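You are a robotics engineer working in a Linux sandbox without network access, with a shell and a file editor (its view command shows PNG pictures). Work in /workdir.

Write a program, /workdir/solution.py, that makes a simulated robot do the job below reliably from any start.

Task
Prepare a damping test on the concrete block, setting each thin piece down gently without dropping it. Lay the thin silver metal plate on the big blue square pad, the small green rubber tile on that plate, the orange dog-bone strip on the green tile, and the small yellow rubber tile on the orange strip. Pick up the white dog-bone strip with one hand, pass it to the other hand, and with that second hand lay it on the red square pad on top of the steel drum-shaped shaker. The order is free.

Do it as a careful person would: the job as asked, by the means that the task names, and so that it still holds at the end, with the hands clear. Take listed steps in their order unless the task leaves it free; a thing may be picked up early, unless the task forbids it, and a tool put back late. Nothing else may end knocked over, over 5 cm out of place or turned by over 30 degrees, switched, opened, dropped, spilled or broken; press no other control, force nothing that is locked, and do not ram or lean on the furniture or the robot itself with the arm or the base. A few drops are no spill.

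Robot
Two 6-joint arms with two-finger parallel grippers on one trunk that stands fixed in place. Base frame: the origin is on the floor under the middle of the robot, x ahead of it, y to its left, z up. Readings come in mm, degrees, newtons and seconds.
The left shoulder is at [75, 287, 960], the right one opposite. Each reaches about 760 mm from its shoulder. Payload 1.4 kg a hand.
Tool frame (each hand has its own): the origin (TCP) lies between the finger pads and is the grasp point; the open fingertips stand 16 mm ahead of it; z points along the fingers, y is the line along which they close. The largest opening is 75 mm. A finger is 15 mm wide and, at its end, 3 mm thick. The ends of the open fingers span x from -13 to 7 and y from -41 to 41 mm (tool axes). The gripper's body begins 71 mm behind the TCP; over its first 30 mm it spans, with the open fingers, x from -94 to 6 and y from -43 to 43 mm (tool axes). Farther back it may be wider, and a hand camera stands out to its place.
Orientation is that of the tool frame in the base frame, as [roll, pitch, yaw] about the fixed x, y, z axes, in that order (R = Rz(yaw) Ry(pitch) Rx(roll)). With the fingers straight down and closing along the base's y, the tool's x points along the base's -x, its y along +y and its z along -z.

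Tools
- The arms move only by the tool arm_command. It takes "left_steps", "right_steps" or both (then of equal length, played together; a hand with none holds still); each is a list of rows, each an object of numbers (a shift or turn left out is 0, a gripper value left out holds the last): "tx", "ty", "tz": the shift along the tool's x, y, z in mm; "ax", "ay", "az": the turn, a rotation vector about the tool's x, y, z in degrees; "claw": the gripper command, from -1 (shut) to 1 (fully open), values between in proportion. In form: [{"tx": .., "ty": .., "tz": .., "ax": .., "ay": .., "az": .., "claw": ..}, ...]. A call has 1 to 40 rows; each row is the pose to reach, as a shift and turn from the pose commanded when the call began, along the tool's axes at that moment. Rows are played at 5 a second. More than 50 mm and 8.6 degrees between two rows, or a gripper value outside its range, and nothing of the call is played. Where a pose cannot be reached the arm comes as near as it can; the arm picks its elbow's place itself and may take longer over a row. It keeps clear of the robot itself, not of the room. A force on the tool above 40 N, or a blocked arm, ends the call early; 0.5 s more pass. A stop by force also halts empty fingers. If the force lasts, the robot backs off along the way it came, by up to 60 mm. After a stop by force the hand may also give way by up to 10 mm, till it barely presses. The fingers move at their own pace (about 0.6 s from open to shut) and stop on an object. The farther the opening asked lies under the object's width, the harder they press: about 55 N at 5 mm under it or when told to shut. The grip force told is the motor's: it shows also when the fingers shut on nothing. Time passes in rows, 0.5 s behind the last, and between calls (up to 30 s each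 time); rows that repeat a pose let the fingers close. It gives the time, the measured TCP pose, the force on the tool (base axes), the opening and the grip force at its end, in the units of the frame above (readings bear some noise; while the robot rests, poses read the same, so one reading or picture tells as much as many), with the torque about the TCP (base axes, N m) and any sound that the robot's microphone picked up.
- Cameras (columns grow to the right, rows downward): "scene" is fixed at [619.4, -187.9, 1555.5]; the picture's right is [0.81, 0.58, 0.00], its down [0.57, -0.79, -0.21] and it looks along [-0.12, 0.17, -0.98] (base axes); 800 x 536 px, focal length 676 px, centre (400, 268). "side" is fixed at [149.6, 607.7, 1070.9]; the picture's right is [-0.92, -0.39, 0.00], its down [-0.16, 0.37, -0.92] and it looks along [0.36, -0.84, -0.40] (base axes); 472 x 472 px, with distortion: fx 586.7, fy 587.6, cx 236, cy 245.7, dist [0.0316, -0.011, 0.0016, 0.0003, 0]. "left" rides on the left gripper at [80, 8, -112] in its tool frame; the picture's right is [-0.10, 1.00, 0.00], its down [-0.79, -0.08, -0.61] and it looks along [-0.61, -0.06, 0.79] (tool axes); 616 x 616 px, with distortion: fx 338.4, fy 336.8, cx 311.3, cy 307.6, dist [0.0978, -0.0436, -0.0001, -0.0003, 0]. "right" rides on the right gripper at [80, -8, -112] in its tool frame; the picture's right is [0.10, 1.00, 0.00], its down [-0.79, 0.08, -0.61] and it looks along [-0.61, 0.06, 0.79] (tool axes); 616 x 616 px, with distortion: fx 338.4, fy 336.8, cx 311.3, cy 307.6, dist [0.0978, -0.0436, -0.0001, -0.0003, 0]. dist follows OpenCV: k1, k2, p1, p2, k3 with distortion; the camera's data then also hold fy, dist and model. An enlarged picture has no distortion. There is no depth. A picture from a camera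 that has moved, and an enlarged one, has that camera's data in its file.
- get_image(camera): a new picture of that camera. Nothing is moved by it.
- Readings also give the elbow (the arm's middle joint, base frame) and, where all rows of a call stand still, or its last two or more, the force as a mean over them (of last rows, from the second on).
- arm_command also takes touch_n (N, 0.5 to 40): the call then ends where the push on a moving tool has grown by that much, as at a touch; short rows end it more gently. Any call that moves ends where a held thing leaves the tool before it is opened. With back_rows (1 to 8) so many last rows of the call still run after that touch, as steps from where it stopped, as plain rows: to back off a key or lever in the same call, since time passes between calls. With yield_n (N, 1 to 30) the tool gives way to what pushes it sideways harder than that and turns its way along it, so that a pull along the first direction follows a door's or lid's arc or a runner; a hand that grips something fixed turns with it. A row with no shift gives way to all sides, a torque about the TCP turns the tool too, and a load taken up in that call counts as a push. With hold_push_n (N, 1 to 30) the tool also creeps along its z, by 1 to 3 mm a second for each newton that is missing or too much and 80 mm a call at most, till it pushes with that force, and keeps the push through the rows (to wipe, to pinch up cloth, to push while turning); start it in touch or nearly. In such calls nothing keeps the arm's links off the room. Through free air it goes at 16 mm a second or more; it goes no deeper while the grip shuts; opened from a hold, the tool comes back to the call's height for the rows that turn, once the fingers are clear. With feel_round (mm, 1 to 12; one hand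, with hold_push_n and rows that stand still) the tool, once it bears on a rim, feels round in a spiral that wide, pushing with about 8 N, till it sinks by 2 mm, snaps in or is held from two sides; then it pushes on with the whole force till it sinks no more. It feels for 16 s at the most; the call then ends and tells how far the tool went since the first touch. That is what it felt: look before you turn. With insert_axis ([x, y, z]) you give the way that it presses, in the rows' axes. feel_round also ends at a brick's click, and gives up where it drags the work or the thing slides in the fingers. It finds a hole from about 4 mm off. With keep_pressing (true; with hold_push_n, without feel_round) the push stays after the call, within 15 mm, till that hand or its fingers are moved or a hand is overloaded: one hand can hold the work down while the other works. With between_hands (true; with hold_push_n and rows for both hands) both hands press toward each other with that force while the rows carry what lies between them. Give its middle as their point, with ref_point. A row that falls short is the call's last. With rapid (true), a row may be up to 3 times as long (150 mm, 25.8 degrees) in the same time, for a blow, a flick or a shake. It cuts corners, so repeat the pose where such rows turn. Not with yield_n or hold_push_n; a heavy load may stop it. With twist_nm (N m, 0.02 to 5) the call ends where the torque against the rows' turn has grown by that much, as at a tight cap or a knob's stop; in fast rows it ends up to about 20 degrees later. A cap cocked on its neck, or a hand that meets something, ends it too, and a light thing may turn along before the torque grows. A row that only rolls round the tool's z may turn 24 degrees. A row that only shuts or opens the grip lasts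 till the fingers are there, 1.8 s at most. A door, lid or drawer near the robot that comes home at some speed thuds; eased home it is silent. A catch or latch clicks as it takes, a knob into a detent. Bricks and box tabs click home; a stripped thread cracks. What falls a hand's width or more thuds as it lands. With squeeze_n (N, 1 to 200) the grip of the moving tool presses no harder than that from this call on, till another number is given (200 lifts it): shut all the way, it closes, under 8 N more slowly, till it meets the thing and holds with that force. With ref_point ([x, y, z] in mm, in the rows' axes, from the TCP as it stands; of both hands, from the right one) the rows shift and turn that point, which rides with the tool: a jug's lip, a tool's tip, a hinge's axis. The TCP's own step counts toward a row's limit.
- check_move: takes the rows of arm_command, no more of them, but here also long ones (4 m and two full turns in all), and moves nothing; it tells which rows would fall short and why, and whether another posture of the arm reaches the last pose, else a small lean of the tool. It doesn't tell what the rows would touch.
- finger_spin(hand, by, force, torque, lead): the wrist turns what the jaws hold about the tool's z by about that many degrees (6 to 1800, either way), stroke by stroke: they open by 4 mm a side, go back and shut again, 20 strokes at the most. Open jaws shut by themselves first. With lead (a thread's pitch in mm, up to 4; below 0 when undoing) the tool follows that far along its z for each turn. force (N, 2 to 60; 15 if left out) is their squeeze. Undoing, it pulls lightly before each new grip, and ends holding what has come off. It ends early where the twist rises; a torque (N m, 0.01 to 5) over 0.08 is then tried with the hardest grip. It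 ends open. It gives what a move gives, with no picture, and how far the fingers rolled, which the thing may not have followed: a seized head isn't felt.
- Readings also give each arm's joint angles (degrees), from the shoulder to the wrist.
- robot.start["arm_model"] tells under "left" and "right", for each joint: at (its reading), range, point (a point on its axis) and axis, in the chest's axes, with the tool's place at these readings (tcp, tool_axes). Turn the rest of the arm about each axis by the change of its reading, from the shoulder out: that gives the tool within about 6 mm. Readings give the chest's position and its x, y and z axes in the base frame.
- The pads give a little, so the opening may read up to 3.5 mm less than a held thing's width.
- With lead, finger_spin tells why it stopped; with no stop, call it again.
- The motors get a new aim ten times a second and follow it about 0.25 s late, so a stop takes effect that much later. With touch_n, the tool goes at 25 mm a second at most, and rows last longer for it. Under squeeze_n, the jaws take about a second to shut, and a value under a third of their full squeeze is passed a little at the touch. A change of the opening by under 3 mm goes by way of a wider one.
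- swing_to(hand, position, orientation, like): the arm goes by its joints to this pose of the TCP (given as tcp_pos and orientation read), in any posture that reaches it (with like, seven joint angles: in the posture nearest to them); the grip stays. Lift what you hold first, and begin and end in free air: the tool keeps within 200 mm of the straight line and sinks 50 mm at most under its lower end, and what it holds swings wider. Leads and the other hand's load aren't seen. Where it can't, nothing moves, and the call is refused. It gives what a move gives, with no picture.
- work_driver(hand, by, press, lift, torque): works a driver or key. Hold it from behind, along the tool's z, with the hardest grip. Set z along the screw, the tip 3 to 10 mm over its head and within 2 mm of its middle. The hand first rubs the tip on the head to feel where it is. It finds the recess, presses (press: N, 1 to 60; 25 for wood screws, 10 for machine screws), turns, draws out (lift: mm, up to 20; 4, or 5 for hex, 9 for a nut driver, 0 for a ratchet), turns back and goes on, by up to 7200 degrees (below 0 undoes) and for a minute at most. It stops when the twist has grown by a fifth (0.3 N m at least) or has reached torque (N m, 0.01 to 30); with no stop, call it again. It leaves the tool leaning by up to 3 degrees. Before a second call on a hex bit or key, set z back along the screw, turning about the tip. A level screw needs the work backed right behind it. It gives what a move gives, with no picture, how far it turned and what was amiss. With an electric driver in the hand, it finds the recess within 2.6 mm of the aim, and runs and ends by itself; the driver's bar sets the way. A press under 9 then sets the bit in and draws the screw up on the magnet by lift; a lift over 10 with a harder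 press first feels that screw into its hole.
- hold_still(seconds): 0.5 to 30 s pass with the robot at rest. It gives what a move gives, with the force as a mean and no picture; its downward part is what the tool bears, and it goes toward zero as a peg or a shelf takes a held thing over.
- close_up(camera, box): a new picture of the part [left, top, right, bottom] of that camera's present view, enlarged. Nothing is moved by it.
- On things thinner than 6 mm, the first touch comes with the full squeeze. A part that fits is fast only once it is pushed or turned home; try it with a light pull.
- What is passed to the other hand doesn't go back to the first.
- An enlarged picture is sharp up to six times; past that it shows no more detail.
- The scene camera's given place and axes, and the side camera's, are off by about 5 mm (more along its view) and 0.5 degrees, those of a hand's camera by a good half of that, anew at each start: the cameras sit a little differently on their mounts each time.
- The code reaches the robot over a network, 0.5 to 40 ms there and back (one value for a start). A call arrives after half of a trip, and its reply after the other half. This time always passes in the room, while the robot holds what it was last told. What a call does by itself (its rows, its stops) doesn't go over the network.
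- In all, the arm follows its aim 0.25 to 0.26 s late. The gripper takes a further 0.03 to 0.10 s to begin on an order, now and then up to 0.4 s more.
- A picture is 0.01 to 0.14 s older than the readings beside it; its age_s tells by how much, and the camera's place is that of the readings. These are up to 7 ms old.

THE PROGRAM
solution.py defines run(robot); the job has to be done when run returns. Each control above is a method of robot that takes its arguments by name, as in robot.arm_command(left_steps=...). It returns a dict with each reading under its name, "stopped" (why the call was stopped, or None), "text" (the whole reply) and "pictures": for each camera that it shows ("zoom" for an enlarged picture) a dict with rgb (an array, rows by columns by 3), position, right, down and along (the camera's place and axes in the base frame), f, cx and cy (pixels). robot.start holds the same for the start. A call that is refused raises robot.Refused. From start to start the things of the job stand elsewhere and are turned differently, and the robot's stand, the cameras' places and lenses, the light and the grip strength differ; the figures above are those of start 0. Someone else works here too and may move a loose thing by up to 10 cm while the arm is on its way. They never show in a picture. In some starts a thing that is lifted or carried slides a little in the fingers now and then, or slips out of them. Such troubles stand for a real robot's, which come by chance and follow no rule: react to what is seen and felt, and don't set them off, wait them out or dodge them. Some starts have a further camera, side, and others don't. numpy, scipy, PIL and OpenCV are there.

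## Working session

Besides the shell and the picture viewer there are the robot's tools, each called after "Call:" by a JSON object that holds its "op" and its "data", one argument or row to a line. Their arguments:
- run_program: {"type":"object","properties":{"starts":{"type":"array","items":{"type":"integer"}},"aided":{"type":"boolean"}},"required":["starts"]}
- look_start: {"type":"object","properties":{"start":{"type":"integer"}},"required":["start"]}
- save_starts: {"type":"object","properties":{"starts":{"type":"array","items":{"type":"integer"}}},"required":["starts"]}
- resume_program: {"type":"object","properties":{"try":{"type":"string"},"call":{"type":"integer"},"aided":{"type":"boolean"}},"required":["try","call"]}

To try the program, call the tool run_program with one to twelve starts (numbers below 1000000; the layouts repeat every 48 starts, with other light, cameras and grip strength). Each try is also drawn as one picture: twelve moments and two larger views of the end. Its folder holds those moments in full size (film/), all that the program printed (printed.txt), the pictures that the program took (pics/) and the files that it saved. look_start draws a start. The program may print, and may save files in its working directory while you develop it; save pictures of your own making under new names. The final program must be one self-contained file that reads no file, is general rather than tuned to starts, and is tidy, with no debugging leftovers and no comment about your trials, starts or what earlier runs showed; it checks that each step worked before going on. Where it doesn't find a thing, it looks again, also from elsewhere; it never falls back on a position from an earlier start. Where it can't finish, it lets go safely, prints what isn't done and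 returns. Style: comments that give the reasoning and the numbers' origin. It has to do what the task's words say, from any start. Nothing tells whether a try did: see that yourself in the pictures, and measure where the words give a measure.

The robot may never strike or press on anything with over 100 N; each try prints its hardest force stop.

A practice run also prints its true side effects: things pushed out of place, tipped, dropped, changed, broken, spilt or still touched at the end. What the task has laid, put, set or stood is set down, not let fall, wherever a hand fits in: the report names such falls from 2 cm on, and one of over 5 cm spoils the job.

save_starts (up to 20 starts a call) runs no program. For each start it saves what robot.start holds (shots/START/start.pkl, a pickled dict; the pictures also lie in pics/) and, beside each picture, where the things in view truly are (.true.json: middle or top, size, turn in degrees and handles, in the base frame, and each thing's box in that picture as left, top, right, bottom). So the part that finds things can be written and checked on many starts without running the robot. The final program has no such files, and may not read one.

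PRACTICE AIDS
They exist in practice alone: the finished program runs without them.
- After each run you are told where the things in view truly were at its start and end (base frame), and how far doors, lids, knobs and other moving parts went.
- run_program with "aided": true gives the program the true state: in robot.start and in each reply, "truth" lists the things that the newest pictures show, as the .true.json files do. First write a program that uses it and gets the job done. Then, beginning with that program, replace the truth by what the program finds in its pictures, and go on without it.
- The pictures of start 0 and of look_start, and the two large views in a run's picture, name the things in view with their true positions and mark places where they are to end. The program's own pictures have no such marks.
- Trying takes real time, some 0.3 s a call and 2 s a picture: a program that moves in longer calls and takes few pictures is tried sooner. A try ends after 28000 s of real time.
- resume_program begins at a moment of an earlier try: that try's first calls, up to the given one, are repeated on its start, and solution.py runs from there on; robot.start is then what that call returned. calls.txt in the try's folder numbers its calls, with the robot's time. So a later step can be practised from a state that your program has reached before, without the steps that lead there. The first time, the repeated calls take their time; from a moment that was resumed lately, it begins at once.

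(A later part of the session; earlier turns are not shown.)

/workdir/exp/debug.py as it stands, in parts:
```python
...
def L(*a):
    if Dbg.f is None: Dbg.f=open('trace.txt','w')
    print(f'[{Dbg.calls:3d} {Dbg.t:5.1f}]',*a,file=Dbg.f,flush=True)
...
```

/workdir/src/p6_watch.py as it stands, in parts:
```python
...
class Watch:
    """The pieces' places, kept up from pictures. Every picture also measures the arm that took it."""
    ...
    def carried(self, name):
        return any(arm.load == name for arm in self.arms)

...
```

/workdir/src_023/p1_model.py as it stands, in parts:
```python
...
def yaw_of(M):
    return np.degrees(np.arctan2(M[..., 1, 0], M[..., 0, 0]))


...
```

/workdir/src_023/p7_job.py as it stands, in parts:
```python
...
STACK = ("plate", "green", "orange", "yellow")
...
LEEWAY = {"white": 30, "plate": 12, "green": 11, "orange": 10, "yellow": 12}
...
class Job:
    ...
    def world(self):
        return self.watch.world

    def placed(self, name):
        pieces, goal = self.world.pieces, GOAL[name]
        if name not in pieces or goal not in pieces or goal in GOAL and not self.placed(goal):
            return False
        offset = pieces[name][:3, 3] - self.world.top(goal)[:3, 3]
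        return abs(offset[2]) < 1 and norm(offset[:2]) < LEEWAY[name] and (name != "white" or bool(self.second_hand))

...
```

```bash
cd /workdir && cat exp/debug.py exp/drop.py dev/mk.py dev/an.py dev/tk.py
```

```text
import pickle,time,traceback
np.set_printoptions(precision=1,suppress=True,linewidth=250)
def draw(view,items,hulls=(),scale=1,gamma=1):
    im=np.clip(view.rgb,0,255).astype(np.uint8).copy()
    own=[i.hulls() for i in items]
    for k,it in enumerate(items):
        it=copy.copy(it); P,T,W,lit=it.edges(view,list(hulls)+[h for j,hs in enumerate(own) if j!=k for h in hs])
        if len(P)<1: continue
        t,c=find_edges(view,it.name,P,T,W,lit,max(1,1.5*np.median(view.pixel_size(P))))
        for p,tt,cc,px in zip(P,t,c,view.pixel_size(P)):
            u=view.pixels(p); ok=cc>.3 and abs(tt)<2.2*np.hypot(.5*px,.25)
            cv2.circle(im,tuple((u*16).round().astype(int)),16,(0,255,255) if ok else (255,0,255),-1,cv2.LINE_AA,4)
    return im
class Dbg: fits=[]; held=None; n=0; calls=0; f=None; last=None; t=0; step=''; truth=None; log=[]; job=None; paths=[]
def L(*a):
    if Dbg.f is None: Dbg.f=open('trace.txt','w')
    print(f'[{Dbg.calls:3d} {Dbg.t:5.1f}]',*a,file=Dbg.f,flush=True)
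class Spy:
    def __init__(s,r): s.r=r; s.start=r.start; s.Refused=r.Refused
    def __getattr__(s,k):
        f=getattr(s.r,k)
        def g(**kw):
            Dbg.calls+=1; r=f(**kw); Dbg.t=r.get('time',Dbg.t); Dbg.truth=r.get('truth',Dbg.truth); Dbg.reply=r
            if r.get('stopped') or 'sound' in r.get('text','').lower() or 'thud' in r.get('text',''): L('  !!',k,r.get('stopped'),[l for l in r['text'].split('\n') if 'sound' in l.lower() or 'thud' in l])
            if k=='get_image':
                p=dict(r['pictures'][kw['camera']]); p['rgb']=None; Dbg.pic=p
            return r
        return g
_fit=fit
def fit(view,items,covariance,fixed=(),riding=(),*a,**k):
    Dbg.fits.append(items[0]); return _fit(view,items,covariance,fixed,riding,*a,**k)
_cl=Watch.check_load
def check_load(self,view,arm,hulls):
    Dbg.fits=[]; _cl(self,view,arm,hulls); b=min(Dbg.fits,key=lambda i:norm(untwist(inv(i.pose)@arm.tool()@arm.hold))); b.rel=inv(arm.tool())@b.pose; Dbg.held=b; Dbg.nfit=(len(Dbg.fits),Dbg.fits.index(b)); Dbg.fits=[]
Watch.check_load=check_load
_update=Watch.update
def update(self,view,covariance,arm=None,seeking=False):
    t0=time.process_time(); before=arm.tool() if arm else None; P0=dict(self.world.pieces); h0=arm.hold if arm and arm.load else None
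    if arm: Dbg.log.append(pickle.dumps(dict(n=Dbg.n,call=Dbg.calls,camera=view.camera,cov=covariance,seeking=seeking,side=arm.side,pic=getattr(Dbg,'pic',None),watch={k:v for k,v in vars(self).items() if k not in('robot','arms','world')},world=(self.world.bench,dict(self.world.pieces)),arms={a.side:{k:v for k,v in vars(a).items() if k not in('robot','partner','as_read')} for a in self.arms})))
    Dbg.held=None; items=_update(self,view,covariance,arm,seeking)
    if Dbg.held is not None: Dbg.held.pose=arm.tool()@Dbg.held.rel; items=items+[Dbg.held]
    hulls=[solid_hull(s,1) for s in self.world.rig]+[h for o in self.arms if o is not arm for h in o.hulls()]+(hand_hulls(arm.tool(),arm.opening) if arm else [])
    im=draw(view,items,hulls); cv2.putText(im,f'{Dbg.n} {Dbg.step}',(4,im.shape[0]-8),0,.7,(255,255,0),2); cv2.imwrite(f'o{Dbg.n:03d}.jpg',im[...,::-1],[1,88])
    s=f'look{Dbg.n}{"S" if seeking else " "} {arm.side[0] if arm else "-"} '+' '.join(f'{"*" if i is Dbg.held else ""}{i.name[:2]}{i.support:.1f}/{i.seen:.1f}' for i in items if i.seen>.1)
    if arm: s+=f' tip{apply(arm.tool(),TIP)} d{untwist(inv(before@pose(TIP))@arm.tool()@pose(TIP))}'
    for n,M in self.world.pieces.items():
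        d=untwist(inv(P0[n])@M) if n in P0 else None
        if d is None or norm(d)>2.5: s+=f' {n[:2]}->{M[:3,3]}'+('' if d is None else f'{d}')
    s+=''.join(f' LOST {n}' for n in P0 if n not in self.world.pieces)
    if h0 is not None:
        if arm.rival: s+=f' RIVAL{untwist(inv(arm.hold)@arm.rival[0])}'
        M=arm.tool()@arm.hold; s+=f' dhold{untwist(inv(h0)@arm.hold)}'+(f' fits{Dbg.nfit}' if Dbg.nfit[0]>1 else '')
        if GOAL[arm.load] in self.world.pieces: s+=f' off{M[:3,3]-self.world.top(GOAL[arm.load])[:3,3]} lev{np.degrees(M[2,:2])}'
    L(s,'%.1fs'%(time.process_time()-t0)); Dbg.n+=1
    return items
Watch.update=update
_follow=Arm.follow
def follow(self,corners,pace,rest=True):
    _follow(self,corners,pace,rest); m=self.miss(from_coordinates(corners[-1])); r=Dbg.reply
    L(f'  move {self.side[0]} len{path_length(corners).sum():.0f} miss{from_coordinates(corners[-1])[:3,:3]@m[:3]}{m[3:]} F{np.array(r[self.side+"_ft_force"])} w{self.opening:.1f}')
Arm.follow=follow
_relax=Arm.relax
def relax(self,*a):
    t=self.tip(); _relax(self,*a); L(f'  relax {self.side[0]} by{self.tip()-t} lag{self.lag.mean(0)*10}')
Arm.relax=relax
_grip=Arm.grip
def grip(self,opening,**k):
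    t=self.tool(); _grip(self,opening,**k); L(f'  grip {self.side[0]} {opening} -> {self.opening} {Dbg.reply[self.side+"_grasp_force"]}N moved{self.tool()[:3,3]-t[:3,3]}')
Arm.grip=grip
_td=Arm.touch_down
def touch_down(self,tool,*a):
    c=Dbg.calls; r=_td(self,tool,*a); L(f'  touch {self.side[0]} borne {r} calls{Dbg.calls-c} miss{self.tip()-apply(tool,TIP)} F{np.array(Dbg.reply[self.side+"_ft_force"])}'); return r
Arm.touch_down=touch_down
_pp=plan_path
def plan_path(world,arm,start,goal,opening,load=None,other=None):
    t0=time.process_time(); r=_pp(world,arm,start,goal,opening,load,other); dt=time.process_time()-t0
    Dbg.paths.append(pickle.dumps((world.bench,dict(world.pieces),arm.side,arm.error,start,goal,opening,load,other)))
    if r is None: L(f'  path NONE {dt:.1f}s'); return r
    q=arm.inverse(from_coordinates(np.vstack([np.linspace(a,b,15) for a,b in zip(r,r[1:])]))); g=np.array(world.gaps(arm,q,opening,load,(),other))
    L(f'  path least{g.min():.0f} {dt:.1f}s kind{g.min(1).argmin()} ends{g[:,0].min():.0f},{g[:,-1].min():.0f}'); return r
def wrapjob(name):
    f=getattr(Job,name)
    def g(self,*a,**k):
        old=Dbg.step; Dbg.step=name+' '+' '.join(x if isinstance(x,str) else x.name if isinstance(x,Grasp) else (x.load or '') if isinstance(x,Arm) else '' for x in a)
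        L('==',Dbg.step,*[x.side for x in a if isinstance(x,Arm)],*[{k:float(v) for k,v in vars(x).items() if k in('heading','along','tilt','lean','skew','opening')} for x in a if isinstance(x,Grasp)])
        try: return f(self,*a,**k)
        except Trouble as e: L('TROUBLE',e); raise
        finally: Dbg.step=old
    setattr(Job,name,g)
for _n in('pick','lay','hand_over','hunt','put_away','clear_away','finish'):
    if hasattr(Job,_n): wrapjob(_n)
_ph=plan_handover
def plan_handover(*a):
    r=_ph(*a)
    if Dbg.step.startswith('hand'): L('  handover',r and (round(r[0],2),r[1][:3,3],round(yaw_of(r[1])),r[2].heading,r[2].along,r[2].tilt))
    return r
_print=print
def print(*a,**k):
    _print(*a,**k)
    if 'file' not in k: L('PRINT',*a)
_run=run
def run(robot):
    try: _run(Spy(robot))
    except Exception: L(traceback.format_exc()); print([l[:150] for l in traceback.format_exc().split('\n') if '^^' not in l][-5:])
    finally: pickle.dump(Dbg.log,open('looks.pkl','wb')); pickle.dump(Dbg.paths,open('paths.pkl','wb')); print('calls',Dbg.calls,'looks',Dbg.n,'cpu %.0f'%time.process_time())

# practice only: opens the fingers during a carry to exercise the recovery
class Inj: rng=None; plan={}; arm=None
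_play=Arm.play
def play(self,aims):
    if Inj.rng is None:
        Inj.rng=np.random.default_rng(int(abs(self.q).sum()*100))
        Inj.plan={n:Inj.rng.choice(['lift','carry']) for n in Inj.rng.choice(list(GOAL),3,replace=False)}; L('INJECT PLAN',Inj.plan)
    kind=Inj.plan.get(self.load)
    if kind and len(aims)>5 and (kind=='lift' or len(aims)>14):
        tools=self.forward(np.array(aims)); P=(tools@self.hold)[:,:3,3]; w=Dbg.job.world
        h=np.array([p[2]-w.ground(p)[2] for p in P]); ok=np.flatnonzero((h<90)&(np.arange(len(h))>3))
        if len(ok):
            k=Inj.rng.choice(ok); name=self.load; del Inj.plan[name]; L('INJECT drop',name,kind,P[k],'height',h[k])
            _play(self,aims[:k+1]); self.load=None; self.gape=self.width+8; _play(self,[self.aim]*2); self.load=name; self.gape=0
            return _play(self,[self.aim]*2)
    return _play(self,aims)
Arm.play=play
_ji=Job.__init__
def ji(self,robot): _ji(self,robot); Dbg.job=self
Job.__init__=ji
import sys,glob,pickle,numpy as np
parts=[open(f).read() for f in sorted(glob.glob('/workdir/src/p[0-9]_*.py'))]
s=''.join(parts)
for f in sys.argv[1:]:
    t=open(f).read()
    if 'LAY' in t:
        L=pickle.load(open('/workdir/dev/layouts.pkl','rb'))
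        s+='\nLAY=[(np.array(b),{n:np.array(m) for n,m in p.items()}) for b,p in '+repr([(b.round(5).tolist(),{n:m.round(5).tolist() for n,m in p.items()}) for b,p in L])+']\n'
    s+='\n'+t
open('/workdir/solution.py','w').write(s)
import sys,glob,re,numpy as np
def nums(s): return np.array([float(x) for x in re.findall(r'-?\d+\.?\d*',s)])
for d in sorted(sum((glob.glob(f'/workdir/runs/{a}*') for a in sys.argv[1:]),[]),key=lambda d:(d.split('/')[-1][:3],int(d.split('start')[-1]))):
    try: T=open(d+'/trace.txt').read().split('\n')
    except: continue
    out=[]; step=''; touches=0; grips=[]
    for i,l in enumerate(T):
        b=l[l.find(']')+2:]; c=l[1:4].strip()
        if b.startswith('=='):
            if touches>1: out.append(f'{step}:touch x{touches}')
            touches=0; w=b.split(); step=w[1][:4]+'-'+(w[2][:2] if len(w)>2 else '')
            if w[1]=='pick': g=nums(b[b.find('{'):]); grips.append(f"{w[2][0]}{w[3][0].upper()}{g[1]:.0f}/{g[2]:.0f}"+(f'/l{g[3]:.0f}' if g[3] else '')+(f'/k{g[4]:.0f}' if g[4] else ''))
            elif w[1] not in('lay','hand_over','finish'): out.append(f'@{c} '+b[3:])
        elif 'handover' in b: g=nums(b.replace('float64','')); grips.append(f'H{g[0]:.1f}/z{g[3]:.0f}/{g[-2]:.0f}/{g[-1]:.0f}' if len(g) else 'Hnone')
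        elif 'TROUBLE' in b or '!!' in b or 'Traceback' in b: out.append(f'@{c} '+b.replace('TROUBLE','T:').strip()[:110])
        elif 'touch' in b:
            touches+=1; m=nums(b[b.find('miss'):])
            if 'False' in b or abs(m[2]-1.3)>2.2 or np.hypot(*m[:2])>3.5: out.append(f'@{c} {step} {b.strip()[8:60]}')
        elif 'path least' in b:
            if nums(b)[0]<8: out.append(f'@{c} {step} {b.strip()}')
        elif b.startswith('look'):
            n=b.split()[0]
            m=re.search(r'dhold\[([^\]]*)\]',b)
            if m and (np.linalg.norm(nums(m[1])[:3])>4 or np.linalg.norm(nums(m[1])[3:])>4): out.append(f'{n} {step} dhold[{m[1]}]')
            m=re.search(r'\*(\w\w)(\d\.\d)/',b)
            if m and float(m[2])<.55: out.append(f'{n} {step} held {m[2]}')
            if 'LOST' in b: out.append(f'{n} '+b[b.find('LOST'):][:12])
            if int(c)>2:
                for m in re.finditer(r'(\w\w)->\[([^\]]*)\](?:\[([^\]]*)\])?',b):
                    v=nums(m[3]) if m[3] else None
                    if v is None or np.linalg.norm(v[:3])>9 or abs(v[5])>4: out.append(f'{n} {m[1]}->'+('new' if v is None else f'{np.linalg.norm(v[:3]):.0f}mm,{v[5]:.0f}d'))
        elif 'grip' in b:
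            v=nums(b[b.find('moved'):])
            if np.linalg.norm(v)>3: out.append(f'@{c} {step} {b.strip()}')
    o=[]
    for x in out:
        if not o or x.split(' ',1)[-1]!=o[-1].split(' ',1)[-1]: o.append(x)
    print(d.split('/')[-1],' '.join(grips)); 
    if o: print('     ',' | '.join(o))
import glob,re,sys
for f in sorted(sum([glob.glob(f'/workdir/runs/{r}_start*/trace.txt') for r in sys.argv[1:]],[])):
    L=open(f).read().split('\n'); 
    for i,l in enumerate(L):
        if '== hand_over' in l:
            g=l.split()[-1][0]; t='lr'[g=='l']; tilt=re.findall(r'float64\(([\d.]+)\)\)',L[i+1]); out=[]
            for m in L[i+1:]:
                if '==' in m or f'grip {t}' in m: break
                k=re.search(r'look(\d+)(S| ) '+t+r' (.*?) ?tip.*? d(\[.*?\])',m)
                if k:
                    w=re.search(r'wh[\d./]+',k[3]); d=[float(x) for x in re.findall(r'-?[\d.]+',k[4])]
                    out.append(f'{k[1]}:{w and w[0][2:]} n{len(k[3].split())} d{(d[0]**2+d[1]**2+d[2]**2)**.5:.0f}')
            print(f.split('/')[-2],t,tilt,' | '.join(out)); break
```

```bash
cd /workdir && cat src/p2_plan.py
```

```text
# ----------------------------------------------------------------------------
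# The pieces. A piece's frame sits in the middle of its underside, x along it.
# ----------------------------------------------------------------------------
SIZE = {"plate": (60, 30, 2), "blue": (70, 70, 20), "red": (70, 70, 20), "green": (44, 44, 16),
        "yellow": (44, 44, 16), "orange": (120, 24, 6), "white": (120, 24, 6)}
STRIPS = ("orange", "white")
TAB_FROM, NECK_TO, NECK_WIDTH = 36.0, 26.4, 8.0  # the dog-bone's outline, from its middle
GOAL = {"plate": "blue", "green": "plate", "orange": "green", "yellow": "orange", "white": "red"}
HOVER = 55.0  # height from which a piece is looked at and approached


def piece_solids(name, M):
    half = np.array(SIZE[name]) / 2
    if name not in STRIPS:
        return [Solid(M @ pose((0, 0, half[2])), half)]
    return [Solid(M @ pose((0, 0, 3)), (60, NECK_WIDTH / 2, 3))] + \
        [Solid(M @ pose((s * 45, 0, 3)), (15, 12, 3)) for s in (-1, 1)]


def piece_spheres(name, M):
    """The piece as small spheres, for a load in the hand."""
    x, y, z = np.array(SIZE[name]) / 2
    r = min(z, 5)
    points = [(a, b, z) for a in np.linspace(r - x, x - r, int(x / 8) + 2) for b in (r - y, y - r)]
    return np.c_[apply(M, points), np.full(len(points), r)]


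class Trouble(Exception):
    """A step did not work out; the job looks again and goes on from what it sees."""


class Places(dict):
    def __missing__(self, name):
        raise Trouble(f"the place of the {name} piece is not known")


class World:
    """What is known to stand where, in the base frame."""

    def __init__(self, bench, pieces):
        self.bench, self.pieces = bench, Places(pieces)
        self.block, self.board = BLOCK.moved(bench), BOARD.moved(bench)
        self.rig = [s.moved(bench) for s in SHAKER + NEIGHBOURS]

    def changed(self, **pieces):
        return World(self.bench, {n: M for n, M in {**self.pieces, **pieces}.items() if M is not None})

    def top(self, name):
        return self.pieces[name] @ pose((0, 0, SIZE[name][2]))

    def upon(self, name):
        """The pieces that lie on this one."""
        solid = piece_solids(name, self.pieces[name])[0]
        return [n for n, M in self.pieces.items() if abs(M[2, 3] - solid.top) < 1 and solid.distance(M[:3, 3]) < 12]

    def ground(self, point):
        """Where a thing let go at a point would land, leaving other pieces aside."""
        tops = [s.top for s in [self.board] + self.rig[:len(SHAKER)] if s.top < point[2] + 5
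                and s.distance(np.r_[point[:2], s.top - 1]) < 0]
        return np.r_[point[:2], max(tops, default=BLOCK_TOP)]

    def gaps(self, arm, q, opening, load=None, skip=(), other=None):
        """Least distances for joints q (n, 6): of the arm from the rig, the trunk and the other arm
        (spheres); of fingers and load from low things; of the rest of the hand from low things
        and the block; of fingers and load from the block."""
        C, r = arm.spheres(q, opening, load)
        C = C.astype(np.float32)
        fine = np.arange(len(r)) < N_FINGER
        if load is not None:
            fine[-len(load):] = True

        def nearest(solids):
            d = np.full(C.shape[:2], 99.0)
            for s in solids:
                # Nothing of an arm lies more than 130 mm from one of these few spheres.
                rows = s.distance(C[:, N_FINGER + 14::9]).min(1) < 230
                if rows.any():
                    d[rows] = np.minimum(d[rows], s.distance(C[rows]) - r)
            return d

        rig = nearest(self.rig).min(1)
        rig = np.minimum(rig, nearest(TRUNK)[:, :N_HAND + len(LINKS[1])].min(1))
        if other is not None:
            rig = np.minimum(rig, sphere_gap((C, r), other))
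        low = nearest([self.board] + [s for n, M in self.pieces.items() if n not in skip for s in piece_solids(n, M)])
        block = nearest([self.block])
        return rig, low[:, fine].min(1), np.minimum(low, block)[:, ~fine].min(1), block[:, fine].min(1)


def sphere_gap(a, b):
    (A, ra), (B, rb) = a, b
    A, B = A.astype(np.float32), B.astype(np.float32)
    d2 = (A * A).sum(-1)[..., :, None] + (B * B).sum(-1)[..., None, :] - 2 * A @ np.swapaxes(B, -1, -2)
    return (np.sqrt(np.maximum(d2, 0)) - (ra[:, None] + rb).astype(np.float32)).min((-1, -2))


# ----------------------------------------------------------------------------
# Grasps. A margin of 1 is ample: 15 mm from the rig, 5 mm between a finger and
# a low thing, 10 mm under the camera and 12 degrees to every joint limit. The
# camera puts the fingertips within about 2 mm and the hand within 1 degree.
# ----------------------------------------------------------------------------
def margin(world, arm, tool, opening, load=None, skip=(), rises=(0, 20, HOVER)):
    """Margin of tool poses (n, 4, 4) and of the way straight up from them."""
    worst = np.ones(len(tool))
    for dz in rises:
        q = arm.inverse(raised(tool, dz))
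        worst = np.minimum(worst, arm.room(q) / 12)
        live = worst > 0
        if live.any():
            rig, fine, body, _ = world.gaps(arm, q[live], opening, load, skip)
            worst[live] = np.minimum.reduce([worst[live], rig / 15, fine / 5, body / 10])
    return worst


def grip_pose(heading, along, height, tilt, lean=0.0, skew=0.0):
    """Tool pose in a piece's frame. The fingers close across the heading, their tips `along` it from
    the middle and `height` over the underside; the hand tilts forward, leans sideways, and is skewed."""
    along, height, tilt = np.broadcast_arrays(along, height, tilt)
    height = height + 5 * np.abs(np.sin(np.radians(tilt)))  # the tip is 10 mm long
    return turn(2, heading) @ pose(np.stack([along, 0 * along, height], -1)) @ turn(2, skew) @ turn(0, lean) \
        @ turn(1, 180 - tilt) @ pose((-2, 0, -16))


class Grasp:
    """One way to hold a piece. A leaning or skewed hand turns the piece square as it shuts."""

    def __init__(self, name, heading, along, tilt, lean=0.0, skew=0.0, slack=13):
        self.name, self.heading, self.along, self.tilt, self.lean, self.skew = name, heading, along, tilt, lean, skew
        self.width = SIZE[name][1 if heading % 180 == 0 else 0]
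        if name in STRIPS and abs(along) < NECK_TO:
            self.width = NECK_WIDTH
        self.opening = min(self.width + slack, 75)
        # Thin pieces are taken with the tips on the block, tiles with the tips well above their underside.
        self.height = 4.0 if SIZE[name][2] > 10 else 0.0
        self.cost = abs(lean) * (self.width + 6) / 980 + abs(skew) / 100 + (13 - slack) / 25 + 0.25 * (self.width > 50)
        if name == "plate":
            self.cost += abs(tilt) / 150  # upright tips bear on the 2 mm edge with their whole length
        else:
            # A hand that leans well back leaves room for the other hand on the white strip.
            self.cost += abs(tilt - (30 if name == "white" else 15)) / 400
        if name in STRIPS:
            self.cost += 0.04 * (abs(along) > 50)
        else:
            self.cost += abs(along) / 100

    def key(self):
        return self.along, self.tilt, self.heading % 180 if self.name == "plate" else 0

    def lift(self):
        """How far the middle between the tips rises when the lower tip of a leaning hand is on the block."""
        return (self.opening / 2 + 3) * abs(np.sin(np.radians(self.lean)))

    def tool(self):
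        return grip_pose(self.heading, self.along, self.height + self.lift(), self.tilt, self.lean, self.skew)

    def hold(self, reached=None):
        """The piece in tool axes once it is held; by the plan, or by the tool pose that was reached."""
        square = grip_pose(self.heading, self.along, self.height, self.tilt)
        miss = np.zeros(3) if reached is None else apply(inv(square) @ reached, TIP) - TIP
        return inv(square @ pose(miss * (1, 0, 1)))


def grasp_choices(name):
    tilts = np.arange(-20, 61, 5.0)
    square = [(0, 13), (0, 8)]  # skew, and slack in the opening; less slack fits into narrow gaps
    if name not in STRIPS:
        return [Grasp(name, h, a, t, 0, *k) for h in (0, 90, 180, 270) for a in (0, -7, 7) for t in tilts
                for k in square + [(-10, 13), (10, 13)]]
    # A lean of 16 degrees on the neck, or 6 on a tab, leaves the upper finger 3 of the 6 mm to bear on.
    return [Grasp(name, h, a, t, lean, *k) for h in (0, 180) for a in (-53, -47, -16, -8, 0, 8, 16, 47, 53)
            for t in tilts for lean in ((0, -8, 8, -16, 16) if abs(a) < NECK_TO else (0, -6, 6))
            for k in square + [(skew, 13) for skew in (-10, 10, -20, 20)]]


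def ranked_picks(world, name, arm, shunned=()):
    """The best pick for each way of holding the piece, as (score, grasp), best first."""
    grasps = [g for g in grasp_choices(name) if (arm.side, g.heading) + g.key() not in shunned]
    H, A, Z, T, L, K, cost, opening = np.array([(g.heading, g.along, g.height + g.lift(), g.tilt, g.lean, g.skew,
                                                 g.cost, g.opening) for g in grasps]).T
    tools = world.pieces[name] @ grip_pose(H, A, Z, T, L, K)
    score = np.minimum(arm.room(arm.inverse(tools)) / 12, 1) - cost
    best = {}
    order = [i for i in np.argsort(-score) if score[i] > -0.3]
    for start in range(0, len(order), 300):
        chunk = np.array([i for i in order[start:start + 300] if score[i] > best.get(grasps[i].key(), (-9,))[0]], int)
        if best and score[order[start]] < max(s for s, _ in best.values()) - 0.35:
            break
        for w in np.unique(opening[chunk]):
            ids = chunk[opening[chunk] == w]
            for i, m in zip(ids, margin(world, arm, tools[ids], w, skip=(name,))):
                if m > 0.15 and m - cost[i] > best.get(grasps[i].key(), (-9,))[0]:
                    best[grasps[i].key()] = (m - cost[i], grasps[i])
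    return sorted(best.values(), key=lambda e: -e[0])


def ranked_lays(world, name, arm, hold, width, spot):
    """Ways to lay a held piece on a spot, as (score, pose of the piece), best first."""
    yaws = np.arange(0, 360, 10.0)
    # A strip may lie a little short of the red pad's middle where the arm reaches no farther.
    shorts = (0, 8, 16, 22) if name == "white" and spot[2, 3] > TABLE_TOP else (0,)
    lays = []
    for short in shorts:
        places = pose(spot[:3, 3]) @ turn(2, yaws) @ pose((short * np.sign(inv(hold)[0, 3]), 0, 0))
        tools = places @ inv(hold)
        under = [n for n, M in world.pieces.items() if norm(M[:2, 3] - spot[:2, 3]) < 25 and M[2, 3] < spot[2, 3]]
        m = margin(world, arm, tools, width + 10, piece_spheres(name, hold), skip=[name] + under)
        m -= short / 80 + np.abs(arm.inverse(tools)[:, 5]) / 1500
        if name == "white" and "red" in under:  # a finger close beside the pad would push it as it opens
            tips = apply(tools, finger_spheres(width + 10)[::len(FINGER_POINTS), :3])
            m -= 0.15 * ramp(piece_solids("red", world.pieces["red"])[0].distance(tips).min(1), 8, 3)
        if name == "yellow":  # a camera that looks along the strip tells best whether the tile is over its neck
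            m *= 1 - 0.25 * np.abs(tools[:, :3, 1] @ spot[:3, 0])
        lays += [(s, M) for s, M in zip(m, places) if s > 0]
        if lays and max(s for s, _ in lays) > 0.8:
            break
    return sorted(lays, key=lambda e: -e[0])


def plan_move(world, arms, name, shunned=()):
    """Best (score, arm, grasp) to take a piece to its goal with one hand, or None."""
    best = None
    picks = [(s, arm, g) for arm in arms for s, g in ranked_picks(world, name, arm, shunned)]
    for score, arm, g in sorted(picks, key=lambda e: -e[0]):
        if best and score <= best[0]:
            break
        lays = ranked_lays(world, name, arm, g.hold(), g.width, world.top(GOAL[name]))
        if lays:
            score -= 1 - lays[0][0]
            if not best or score > best[0]:
                best = (score, arm, g)
    return best


def free_lay(world, arm, name, hold, width):
    """Pose in which a held piece can be put down on a free part of the block, or None."""
    x, y = (a.ravel() for a in np.meshgrid(np.arange(-210, 150, 20.0), np.arange(-260, 261, 20.0)))
    points = apply(world.bench, np.c_[x, y, np.full(len(x), BLOCK_TOP)])
    things = world.rig + [world.board] + [s for n, M in world.pieces.items() for s in piece_solids(n, M)]
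    free = np.min([s.distance(points) for s in things], 0)
    free = np.minimum(free, 15 - Solid(world.block.place, world.block.half + (0, 0, 99)).distance(points))
    far = norm(points[:, :2] - YAW_AXIS[arm.side][:2], axis=1)
    best = 0, None
    for i in np.argsort(far - 4 * np.minimum(free, 75))[:25]:
        for score, M in ranked_lays(world, name, arm, hold, width, pose(points[i])):
            spheres = piece_spheres(name, M)[:, :3]
            if score > best[0] and min(s.distance(spheres).min() for s in things) > 15:
                best = score, M
        if best[0] > 0.7:
            break
    return best[1]


# ----------------------------------------------------------------------------
# The handover
# ----------------------------------------------------------------------------
BACK_OFF = 45.0  # a hand comes to the strip, and leaves it, along its fingers from this far


def second_grasps(world, arm):
    """Ways of holding the white strip by a tab with which this hand can lay it on the red pad."""
    found = []
    for along in (-48, -54):
        for tilt in np.arange(20, 96, 5.0):
            g = Grasp("white", 0, along, tilt)
            lays = ranked_lays(world, "white", arm, g.hold(), g.width, world.top("red"))
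            if lays:
                # Beyond a tilt of 40 degrees the hand's camera sees the strip nearly edge-on.
                found.append((lays[0][0] - g.cost - np.clip(tilt - 35, 0, 15) / 75, along, tilt))
    return found


def plan_handover(world, giver, taker, hold, width, seconds):
    """Best (score, pose of the strip, the taker's grasp) for a strip that the giver holds, or None."""
    rest = np.array([0, 30, 90, 0, 0, 0.0])
    hand = N_FINGER + len(PALM)

    def hand_spheres(tool, opening):
        C, r = giver.spheres(rest, opening)
        return apply(tool @ inv(giver.forward(rest)), C[:hand]), r[:hand]

    pairs = []
    for score, along, tilt in seconds:
        for heading in (0, 180):
            g = Grasp("white", heading, along, tilt)
            gap = min(sphere_gap(hand_spheres(inv(hold), width + 16), hand_spheres(g.tool() @ pose((0, 0, -d)), 44))
                      for d in (0, BACK_OFF / 2))
            pairs.append((score - max(0, 1 - gap / 18), g))
    # The strip is passed over the block and low, so that it comes to no harm should it slip.
    X, Y, Z, W = [a.ravel() for a in np.meshgrid(np.arange(250, 600, 30.0), np.arange(-270, 271, 30.0),
                                                 (625.0, 665.0, 720.0, 800.0), np.arange(0, 360, 15.0))]
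    places = pose(np.c_[X, Y, Z]) @ turn(2, W)
    inside = -Solid(world.block.place, world.block.half + (0, 0, 2000)).distance(places[:, :3, 3])
    cost = (Z - 625) / 700 + 0.3 * np.clip(1 - inside / 50, 0, 1.5) + np.clip(-inside, 0, 400) / 2000
    room = np.minimum(giver.room(giver.inverse(places @ inv(hold))) / 15, 1)
    best = None
    for pair_score, g in sorted(pairs, key=lambda e: -e[0])[:6]:
        if best and pair_score <= best[0] or pair_score < -0.3:
            break
        bound = np.minimum(room, taker.room(taker.inverse(places @ g.tool())) / 15)
        order = [i for i in np.argsort(cost - bound)[:900] if bound[i] > 0.3]
        for start in range(0, len(order), 100):
            ids = np.array(order[start:start + 100])
            if best and pair_score + bound[ids[0]] - 1 - cost[ids[0]] <= best[0]:
                break
            m, bodies = bound[ids], []
            for arm, tool, w in ((giver, inv(hold), width + 16), (taker, g.tool(), 44)):
                for d in (BACK_OFF, 0):
                    q = arm.inverse(places[ids] @ tool @ pose((0, 0, -d)))
                    m = np.minimum.reduce([m, arm.room(q) / 15] + [x / 22 for x in world.gaps(arm, q, w, skip=("white",))])
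                bodies.append(arm.spheres(q, w))
            for a, b in (bodies, bodies[::-1]):
                m = np.minimum(m, sphere_gap((a[0][:, hand:], a[1][hand:]), b) / 25)
            i = np.argmax(m - cost[ids])
            if m[i] > 0.3 and (not best or pair_score + m[i] - 1 - cost[ids[i]] > best[0]):
                best = (pair_score + m[i] - 1 - cost[ids[i]], places[ids[i]], g)
    return best


def plan_white(world, arms, shunned=()):
    """Best (score, giver, grasp) for the white strip, or None."""
    best = None
    for giver, taker in (arms, arms[::-1]):
        picks = [(s - 0.3 * (g.along > -TAB_FROM), g) for s, g in ranked_picks(world, "white", giver, shunned)]
        seconds = second_grasps(world, taker) if picks else []
        for score, g in sorted(picks, key=lambda e: -e[0])[:8] if seconds else []:
            if best and score + max(seconds)[0] - 1 <= best[0] + 0.05:
                break
            handover = plan_handover(world, giver, taker, g.hold(), g.width, seconds)
            if handover and (not best or score + handover[0] - 1 > best[0]):
                best = (score + handover[0] - 1, giver, g)
    return best


# ----------------------------------------------------------------------------
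# Paths: straight legs in (x, y, z, heading, lean, tilt), so a load stays level
# ----------------------------------------------------------------------------
def to_coordinates(arm, tool):
    heading, lean, pitch = Rotation.from_matrix(tool[:3, :3]).as_euler("ZXY", degrees=True)
    azimuth = arm.inverse(tool)[0]
    return np.r_[tool[:3, 3], azimuth + wrap(heading - azimuth), lean, wrap(180 - pitch)]


def from_coordinates(c):
    return pose(c[..., :3]) @ turn(2, c[..., 3]) @ turn(0, c[..., 4]) @ turn(1, 180 - c[..., 5])


def path_length(c):
    step = np.diff(c, axis=-2)
    return np.maximum(norm(step[..., :3], axis=-1), 4 * norm(step[..., 3:], axis=-1))


def plan_path(world, arm, start, goal, opening, load=None, other=None):
    """Corners of a path between two tool poses, or None. It keeps 30 mm from everything where it can,
    and otherwise hardly less than its two ends do."""
    a, b = to_coordinates(arm, start), to_coordinates(arm, goal)

    def gaps_along(corners, spacing):
        """A degree to a joint's limit counts as 4 mm."""
        t = np.linspace(0, 1, 5 + int(np.median(path_length(corners).max(1)) / spacing))[:, None]
        c = np.concatenate([corners[:, i, None] * (1 - t) + corners[:, i + 1, None] * t for i in range(3)], 1)
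        q = arm.inverse(from_coordinates(c.reshape(-1, 6)))
        gap = np.stack(world.gaps(arm, q, opening, load, (), other) + (arm.room(q) * 4,))
        return gap.reshape(5, len(corners), -1), c

    straight, home = np.linspace(a, b, 4), to_coordinates(arm, resting_pose(world, arm))
    ends = gaps_along(straight[None], 999)[0][:, :, [0, -1], None]
    rng = np.random.default_rng(0)
    # The corners are varied at random, ever less; from the straight way, and then from one that goes round by home.
    for best in (straight, np.array([a, (a + 2 * home) / 3, (b + 2 * home) / 3, b])):
        for scatter in (0, 1, 1, 1, .6, .6, .3, .3, .15, 1.5, 1, .5, .3, .15):
            corners = np.repeat(best[None], 1 if scatter == 0 else 30, 0)
            shared = rng.normal(size=(len(corners) - 1, 1, 6))
            corners[1:, 1:3] += scatter * (shared + 0.7 * rng.normal(size=(len(corners) - 1, 2, 6))) * (50, 50, 45, 12, 2, 7)
            gap, c = gaps_along(corners, 35)
            way = np.c_[np.zeros(len(c)), np.cumsum(path_length(c), 1)]
            wanted = np.minimum(30, np.minimum(ends[:, :, 0] + 0.15 * way, ends[:, :, 1] + 0.15 * (way[:, -1:] - way)) - 2)
            short = np.maximum(wanted - gap, 0).max(0)
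            # A load is kept over the block, where it comes to no harm should it slip.
            astray = (load is not None) * world.block.distance(c[..., :3] * (1, 1, 0) + (0, 0, 100)).clip(0).mean(1)
            i = np.argmin(way[:, -1] + 25 * short.max(1) + 60 * short.mean(1) + 6 * astray)
            best = corners[i]
            if short[i].max() < (4 if scatter != .15 else 12):
                break
        if (gaps_along(best[None], 10)[0].min((1, 2)) > np.minimum(10, ends.min((1, 2, 3)) - 4)).all():
            return best
    return None


def way_up(world, arm, tool, opening, load):
    """Corners of a path that lifts a piece by 30 mm: straight up, or first a little aside, away from what
    stands close by or overhangs it."""
    shifts = np.vstack([np.zeros(3)] + [d * turn(2, np.arange(0, 360, 45))[:, :3, 0] for d in (10, 20)])
    paths = np.tile(to_coordinates(arm, tool), (len(shifts), 6, 1))
    paths[:, 1:, :3] += shifts[:, None]
    paths[:, :, 2] += (0, 5, 11, 17, 23, 30)
    q = arm.inverse(from_coordinates(paths[:, 1:].reshape(-1, 6)))
    gap = np.min(world.gaps(arm, q, opening, load)[:3] + (arm.room(q) * 4,), 0).reshape(len(shifts), -1).min(1)
    return paths[np.argmax(np.minimum(gap, 5) - norm(shifts, axis=1) / 6), [0, 1, -1]]


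# ----------------------------------------------------------------------------
# Places to look from, and to wait at
# ----------------------------------------------------------------------------
EYE = np.array([80.0, 0.0, -112.0])  # the hand camera, in tool axes; it looks 37.6 degrees towards -x


def off_centre(tool, point):
    """Degrees between a point and the middle of the free part of the hand's picture, above the fingertips."""
    ray = apply(inv(tool), [point])[:, 0] - EYE
    return np.degrees(np.arccos(ray @ turn(1, -19)[:3, 2] / norm(ray, axis=-1)))


def clearance(world, arm, tools, opening, load=None, other=None):
    """Least gap at each tool pose; 4 mm stand for a degree to a joint's limit."""
    q = arm.inverse(tools)
    gap = arm.room(q) * 4
    live = gap > 0
    if live.any():
        gap[live] = np.minimum.reduce((gap[live],) + world.gaps(arm, q[live], opening, load, (), other))
    return gap


def standoff(world, arm, tool, point, opening, load=None, wanted=35.0):
    """A pose above `tool` that shows a point and is safe while the arm's error is not yet measured there."""
    back, aside, up, tilt = (a.ravel() for a in np.meshgrid((0, 30, 60, 100), (-60, -30, 0, 30, 60), (40, 55, 80, 120), (0, 15)))
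    c = to_coordinates(arm, tool)
    shift = np.c_[-back, aside, up] @ turn(2, c[3])[:3, :3].T
    tools = from_coordinates(c + np.c_[shift, 0 * up, 0 * up, -tilt])
    cost = np.maximum(wanted - clearance(world, arm, tools, opening, load), 0) \
        + norm(shift, axis=1) / 12 + tilt / 4 + np.maximum(off_centre(tools, point) - 10, 0)
    cost += 12 * (norm(tools[:, :3, 3] - arm.tool()[:3, 3], axis=1) < 25)  # a second look is taken from elsewhere
    return tools[np.argmin(cost)]


def vantage(world, arms, point):
    """(arm, tool pose) from which a hand camera has a clear view of the block round a point, or None."""
    heading, down, far = (a.ravel() for a in np.meshgrid(np.arange(0, 360, 15.0), (45, 57, 70), (260, 330, 400)))
    sight = (turn(2, heading) @ turn(1, down))[:, :3, 0]
    tools = pose(point - far[:, None] * sight) @ turn(2, heading) @ turn(1, 109 + down) @ pose(-EYE)
    line = point + (0, 0, 10) - np.linspace(0.1, 1, 12)[:, None, None] * far[:, None] * sight
    free = np.min([s.distance(line).min(0) for s in world.rig + TRUNK], 0)
    options = []
    for arm in arms:
        gap = clearance(world, arm, tools, 75, other=arm.partner.body() if arm.partner.load else None)
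        score = np.where((gap > 25) & (free > 3), np.minimum(gap, 45) + np.minimum(free, 40) / 2 + down / 5 - far / 25, -99)
        options.append((score.max(), arm, tools[score.argmax()]))
    score, arm, tool = max(options, key=lambda e: e[0])
    return (arm, tool) if score > -99 else None


def resting_pose(world, arm):
    """High, near its own shoulder and turned away from the other arm."""
    outward = np.arange(-20, 51, 10.0)
    q = np.array([(a * (1 if arm.side == "left" else -1), 5, 95, 70, 0, 0) for a in outward])
    tools = arm.forward(q)
    return tools[np.argmax(np.minimum(world.gaps(arm, q, 75)[0], 70) - np.abs(outward - 20) / 2)]
```

```bash
cd /workdir && cat > exp/fallback.py <<'E'

# practice only: makes the first surveys fail, and has a laid piece count as misplaced once
class Inj: k=None; rng=None; victim=None; state=0
_sv=Watch.survey
def survey(self,view):
    if Inj.k is None:
        Inj.rng=np.random.default_rng(int(abs(self.arms[0].q).sum()*100)); Inj.k=int(Inj.rng.integers(1,3)); Inj.victim=str(Inj.rng.choice(['plate','green','orange'])); L('INJECT',Inj.k,Inj.victim)
    Inj.k-=1
    if Inj.k>=0: return False
    r=_sv(self,view); L('survey',r, r and (self.world.bench[:3,3],yaw_of(self.world.bench))); return r
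Watch.survey=survey
_np=Job.next_piece
def next_piece(self):
    v=Inj.victim; nxt=STACK[STACK.index(v)+1]
    if Inj.state==0 and self.placed(nxt): Inj.state=1; Inj.old=LEEWAY[v]; LEEWAY[v]=0; L('INJECT misplaced',v)
    if Inj.state==1 and self.watch.carried(v): Inj.state=2; LEEWAY[v]=Inj.old
    return _np(self)
Job.next_piece=next_piece
E
python3 dev/mk.py exp/debug.py exp/fallback.py && python3 -c "import solution"
```

```text
(no output)
```

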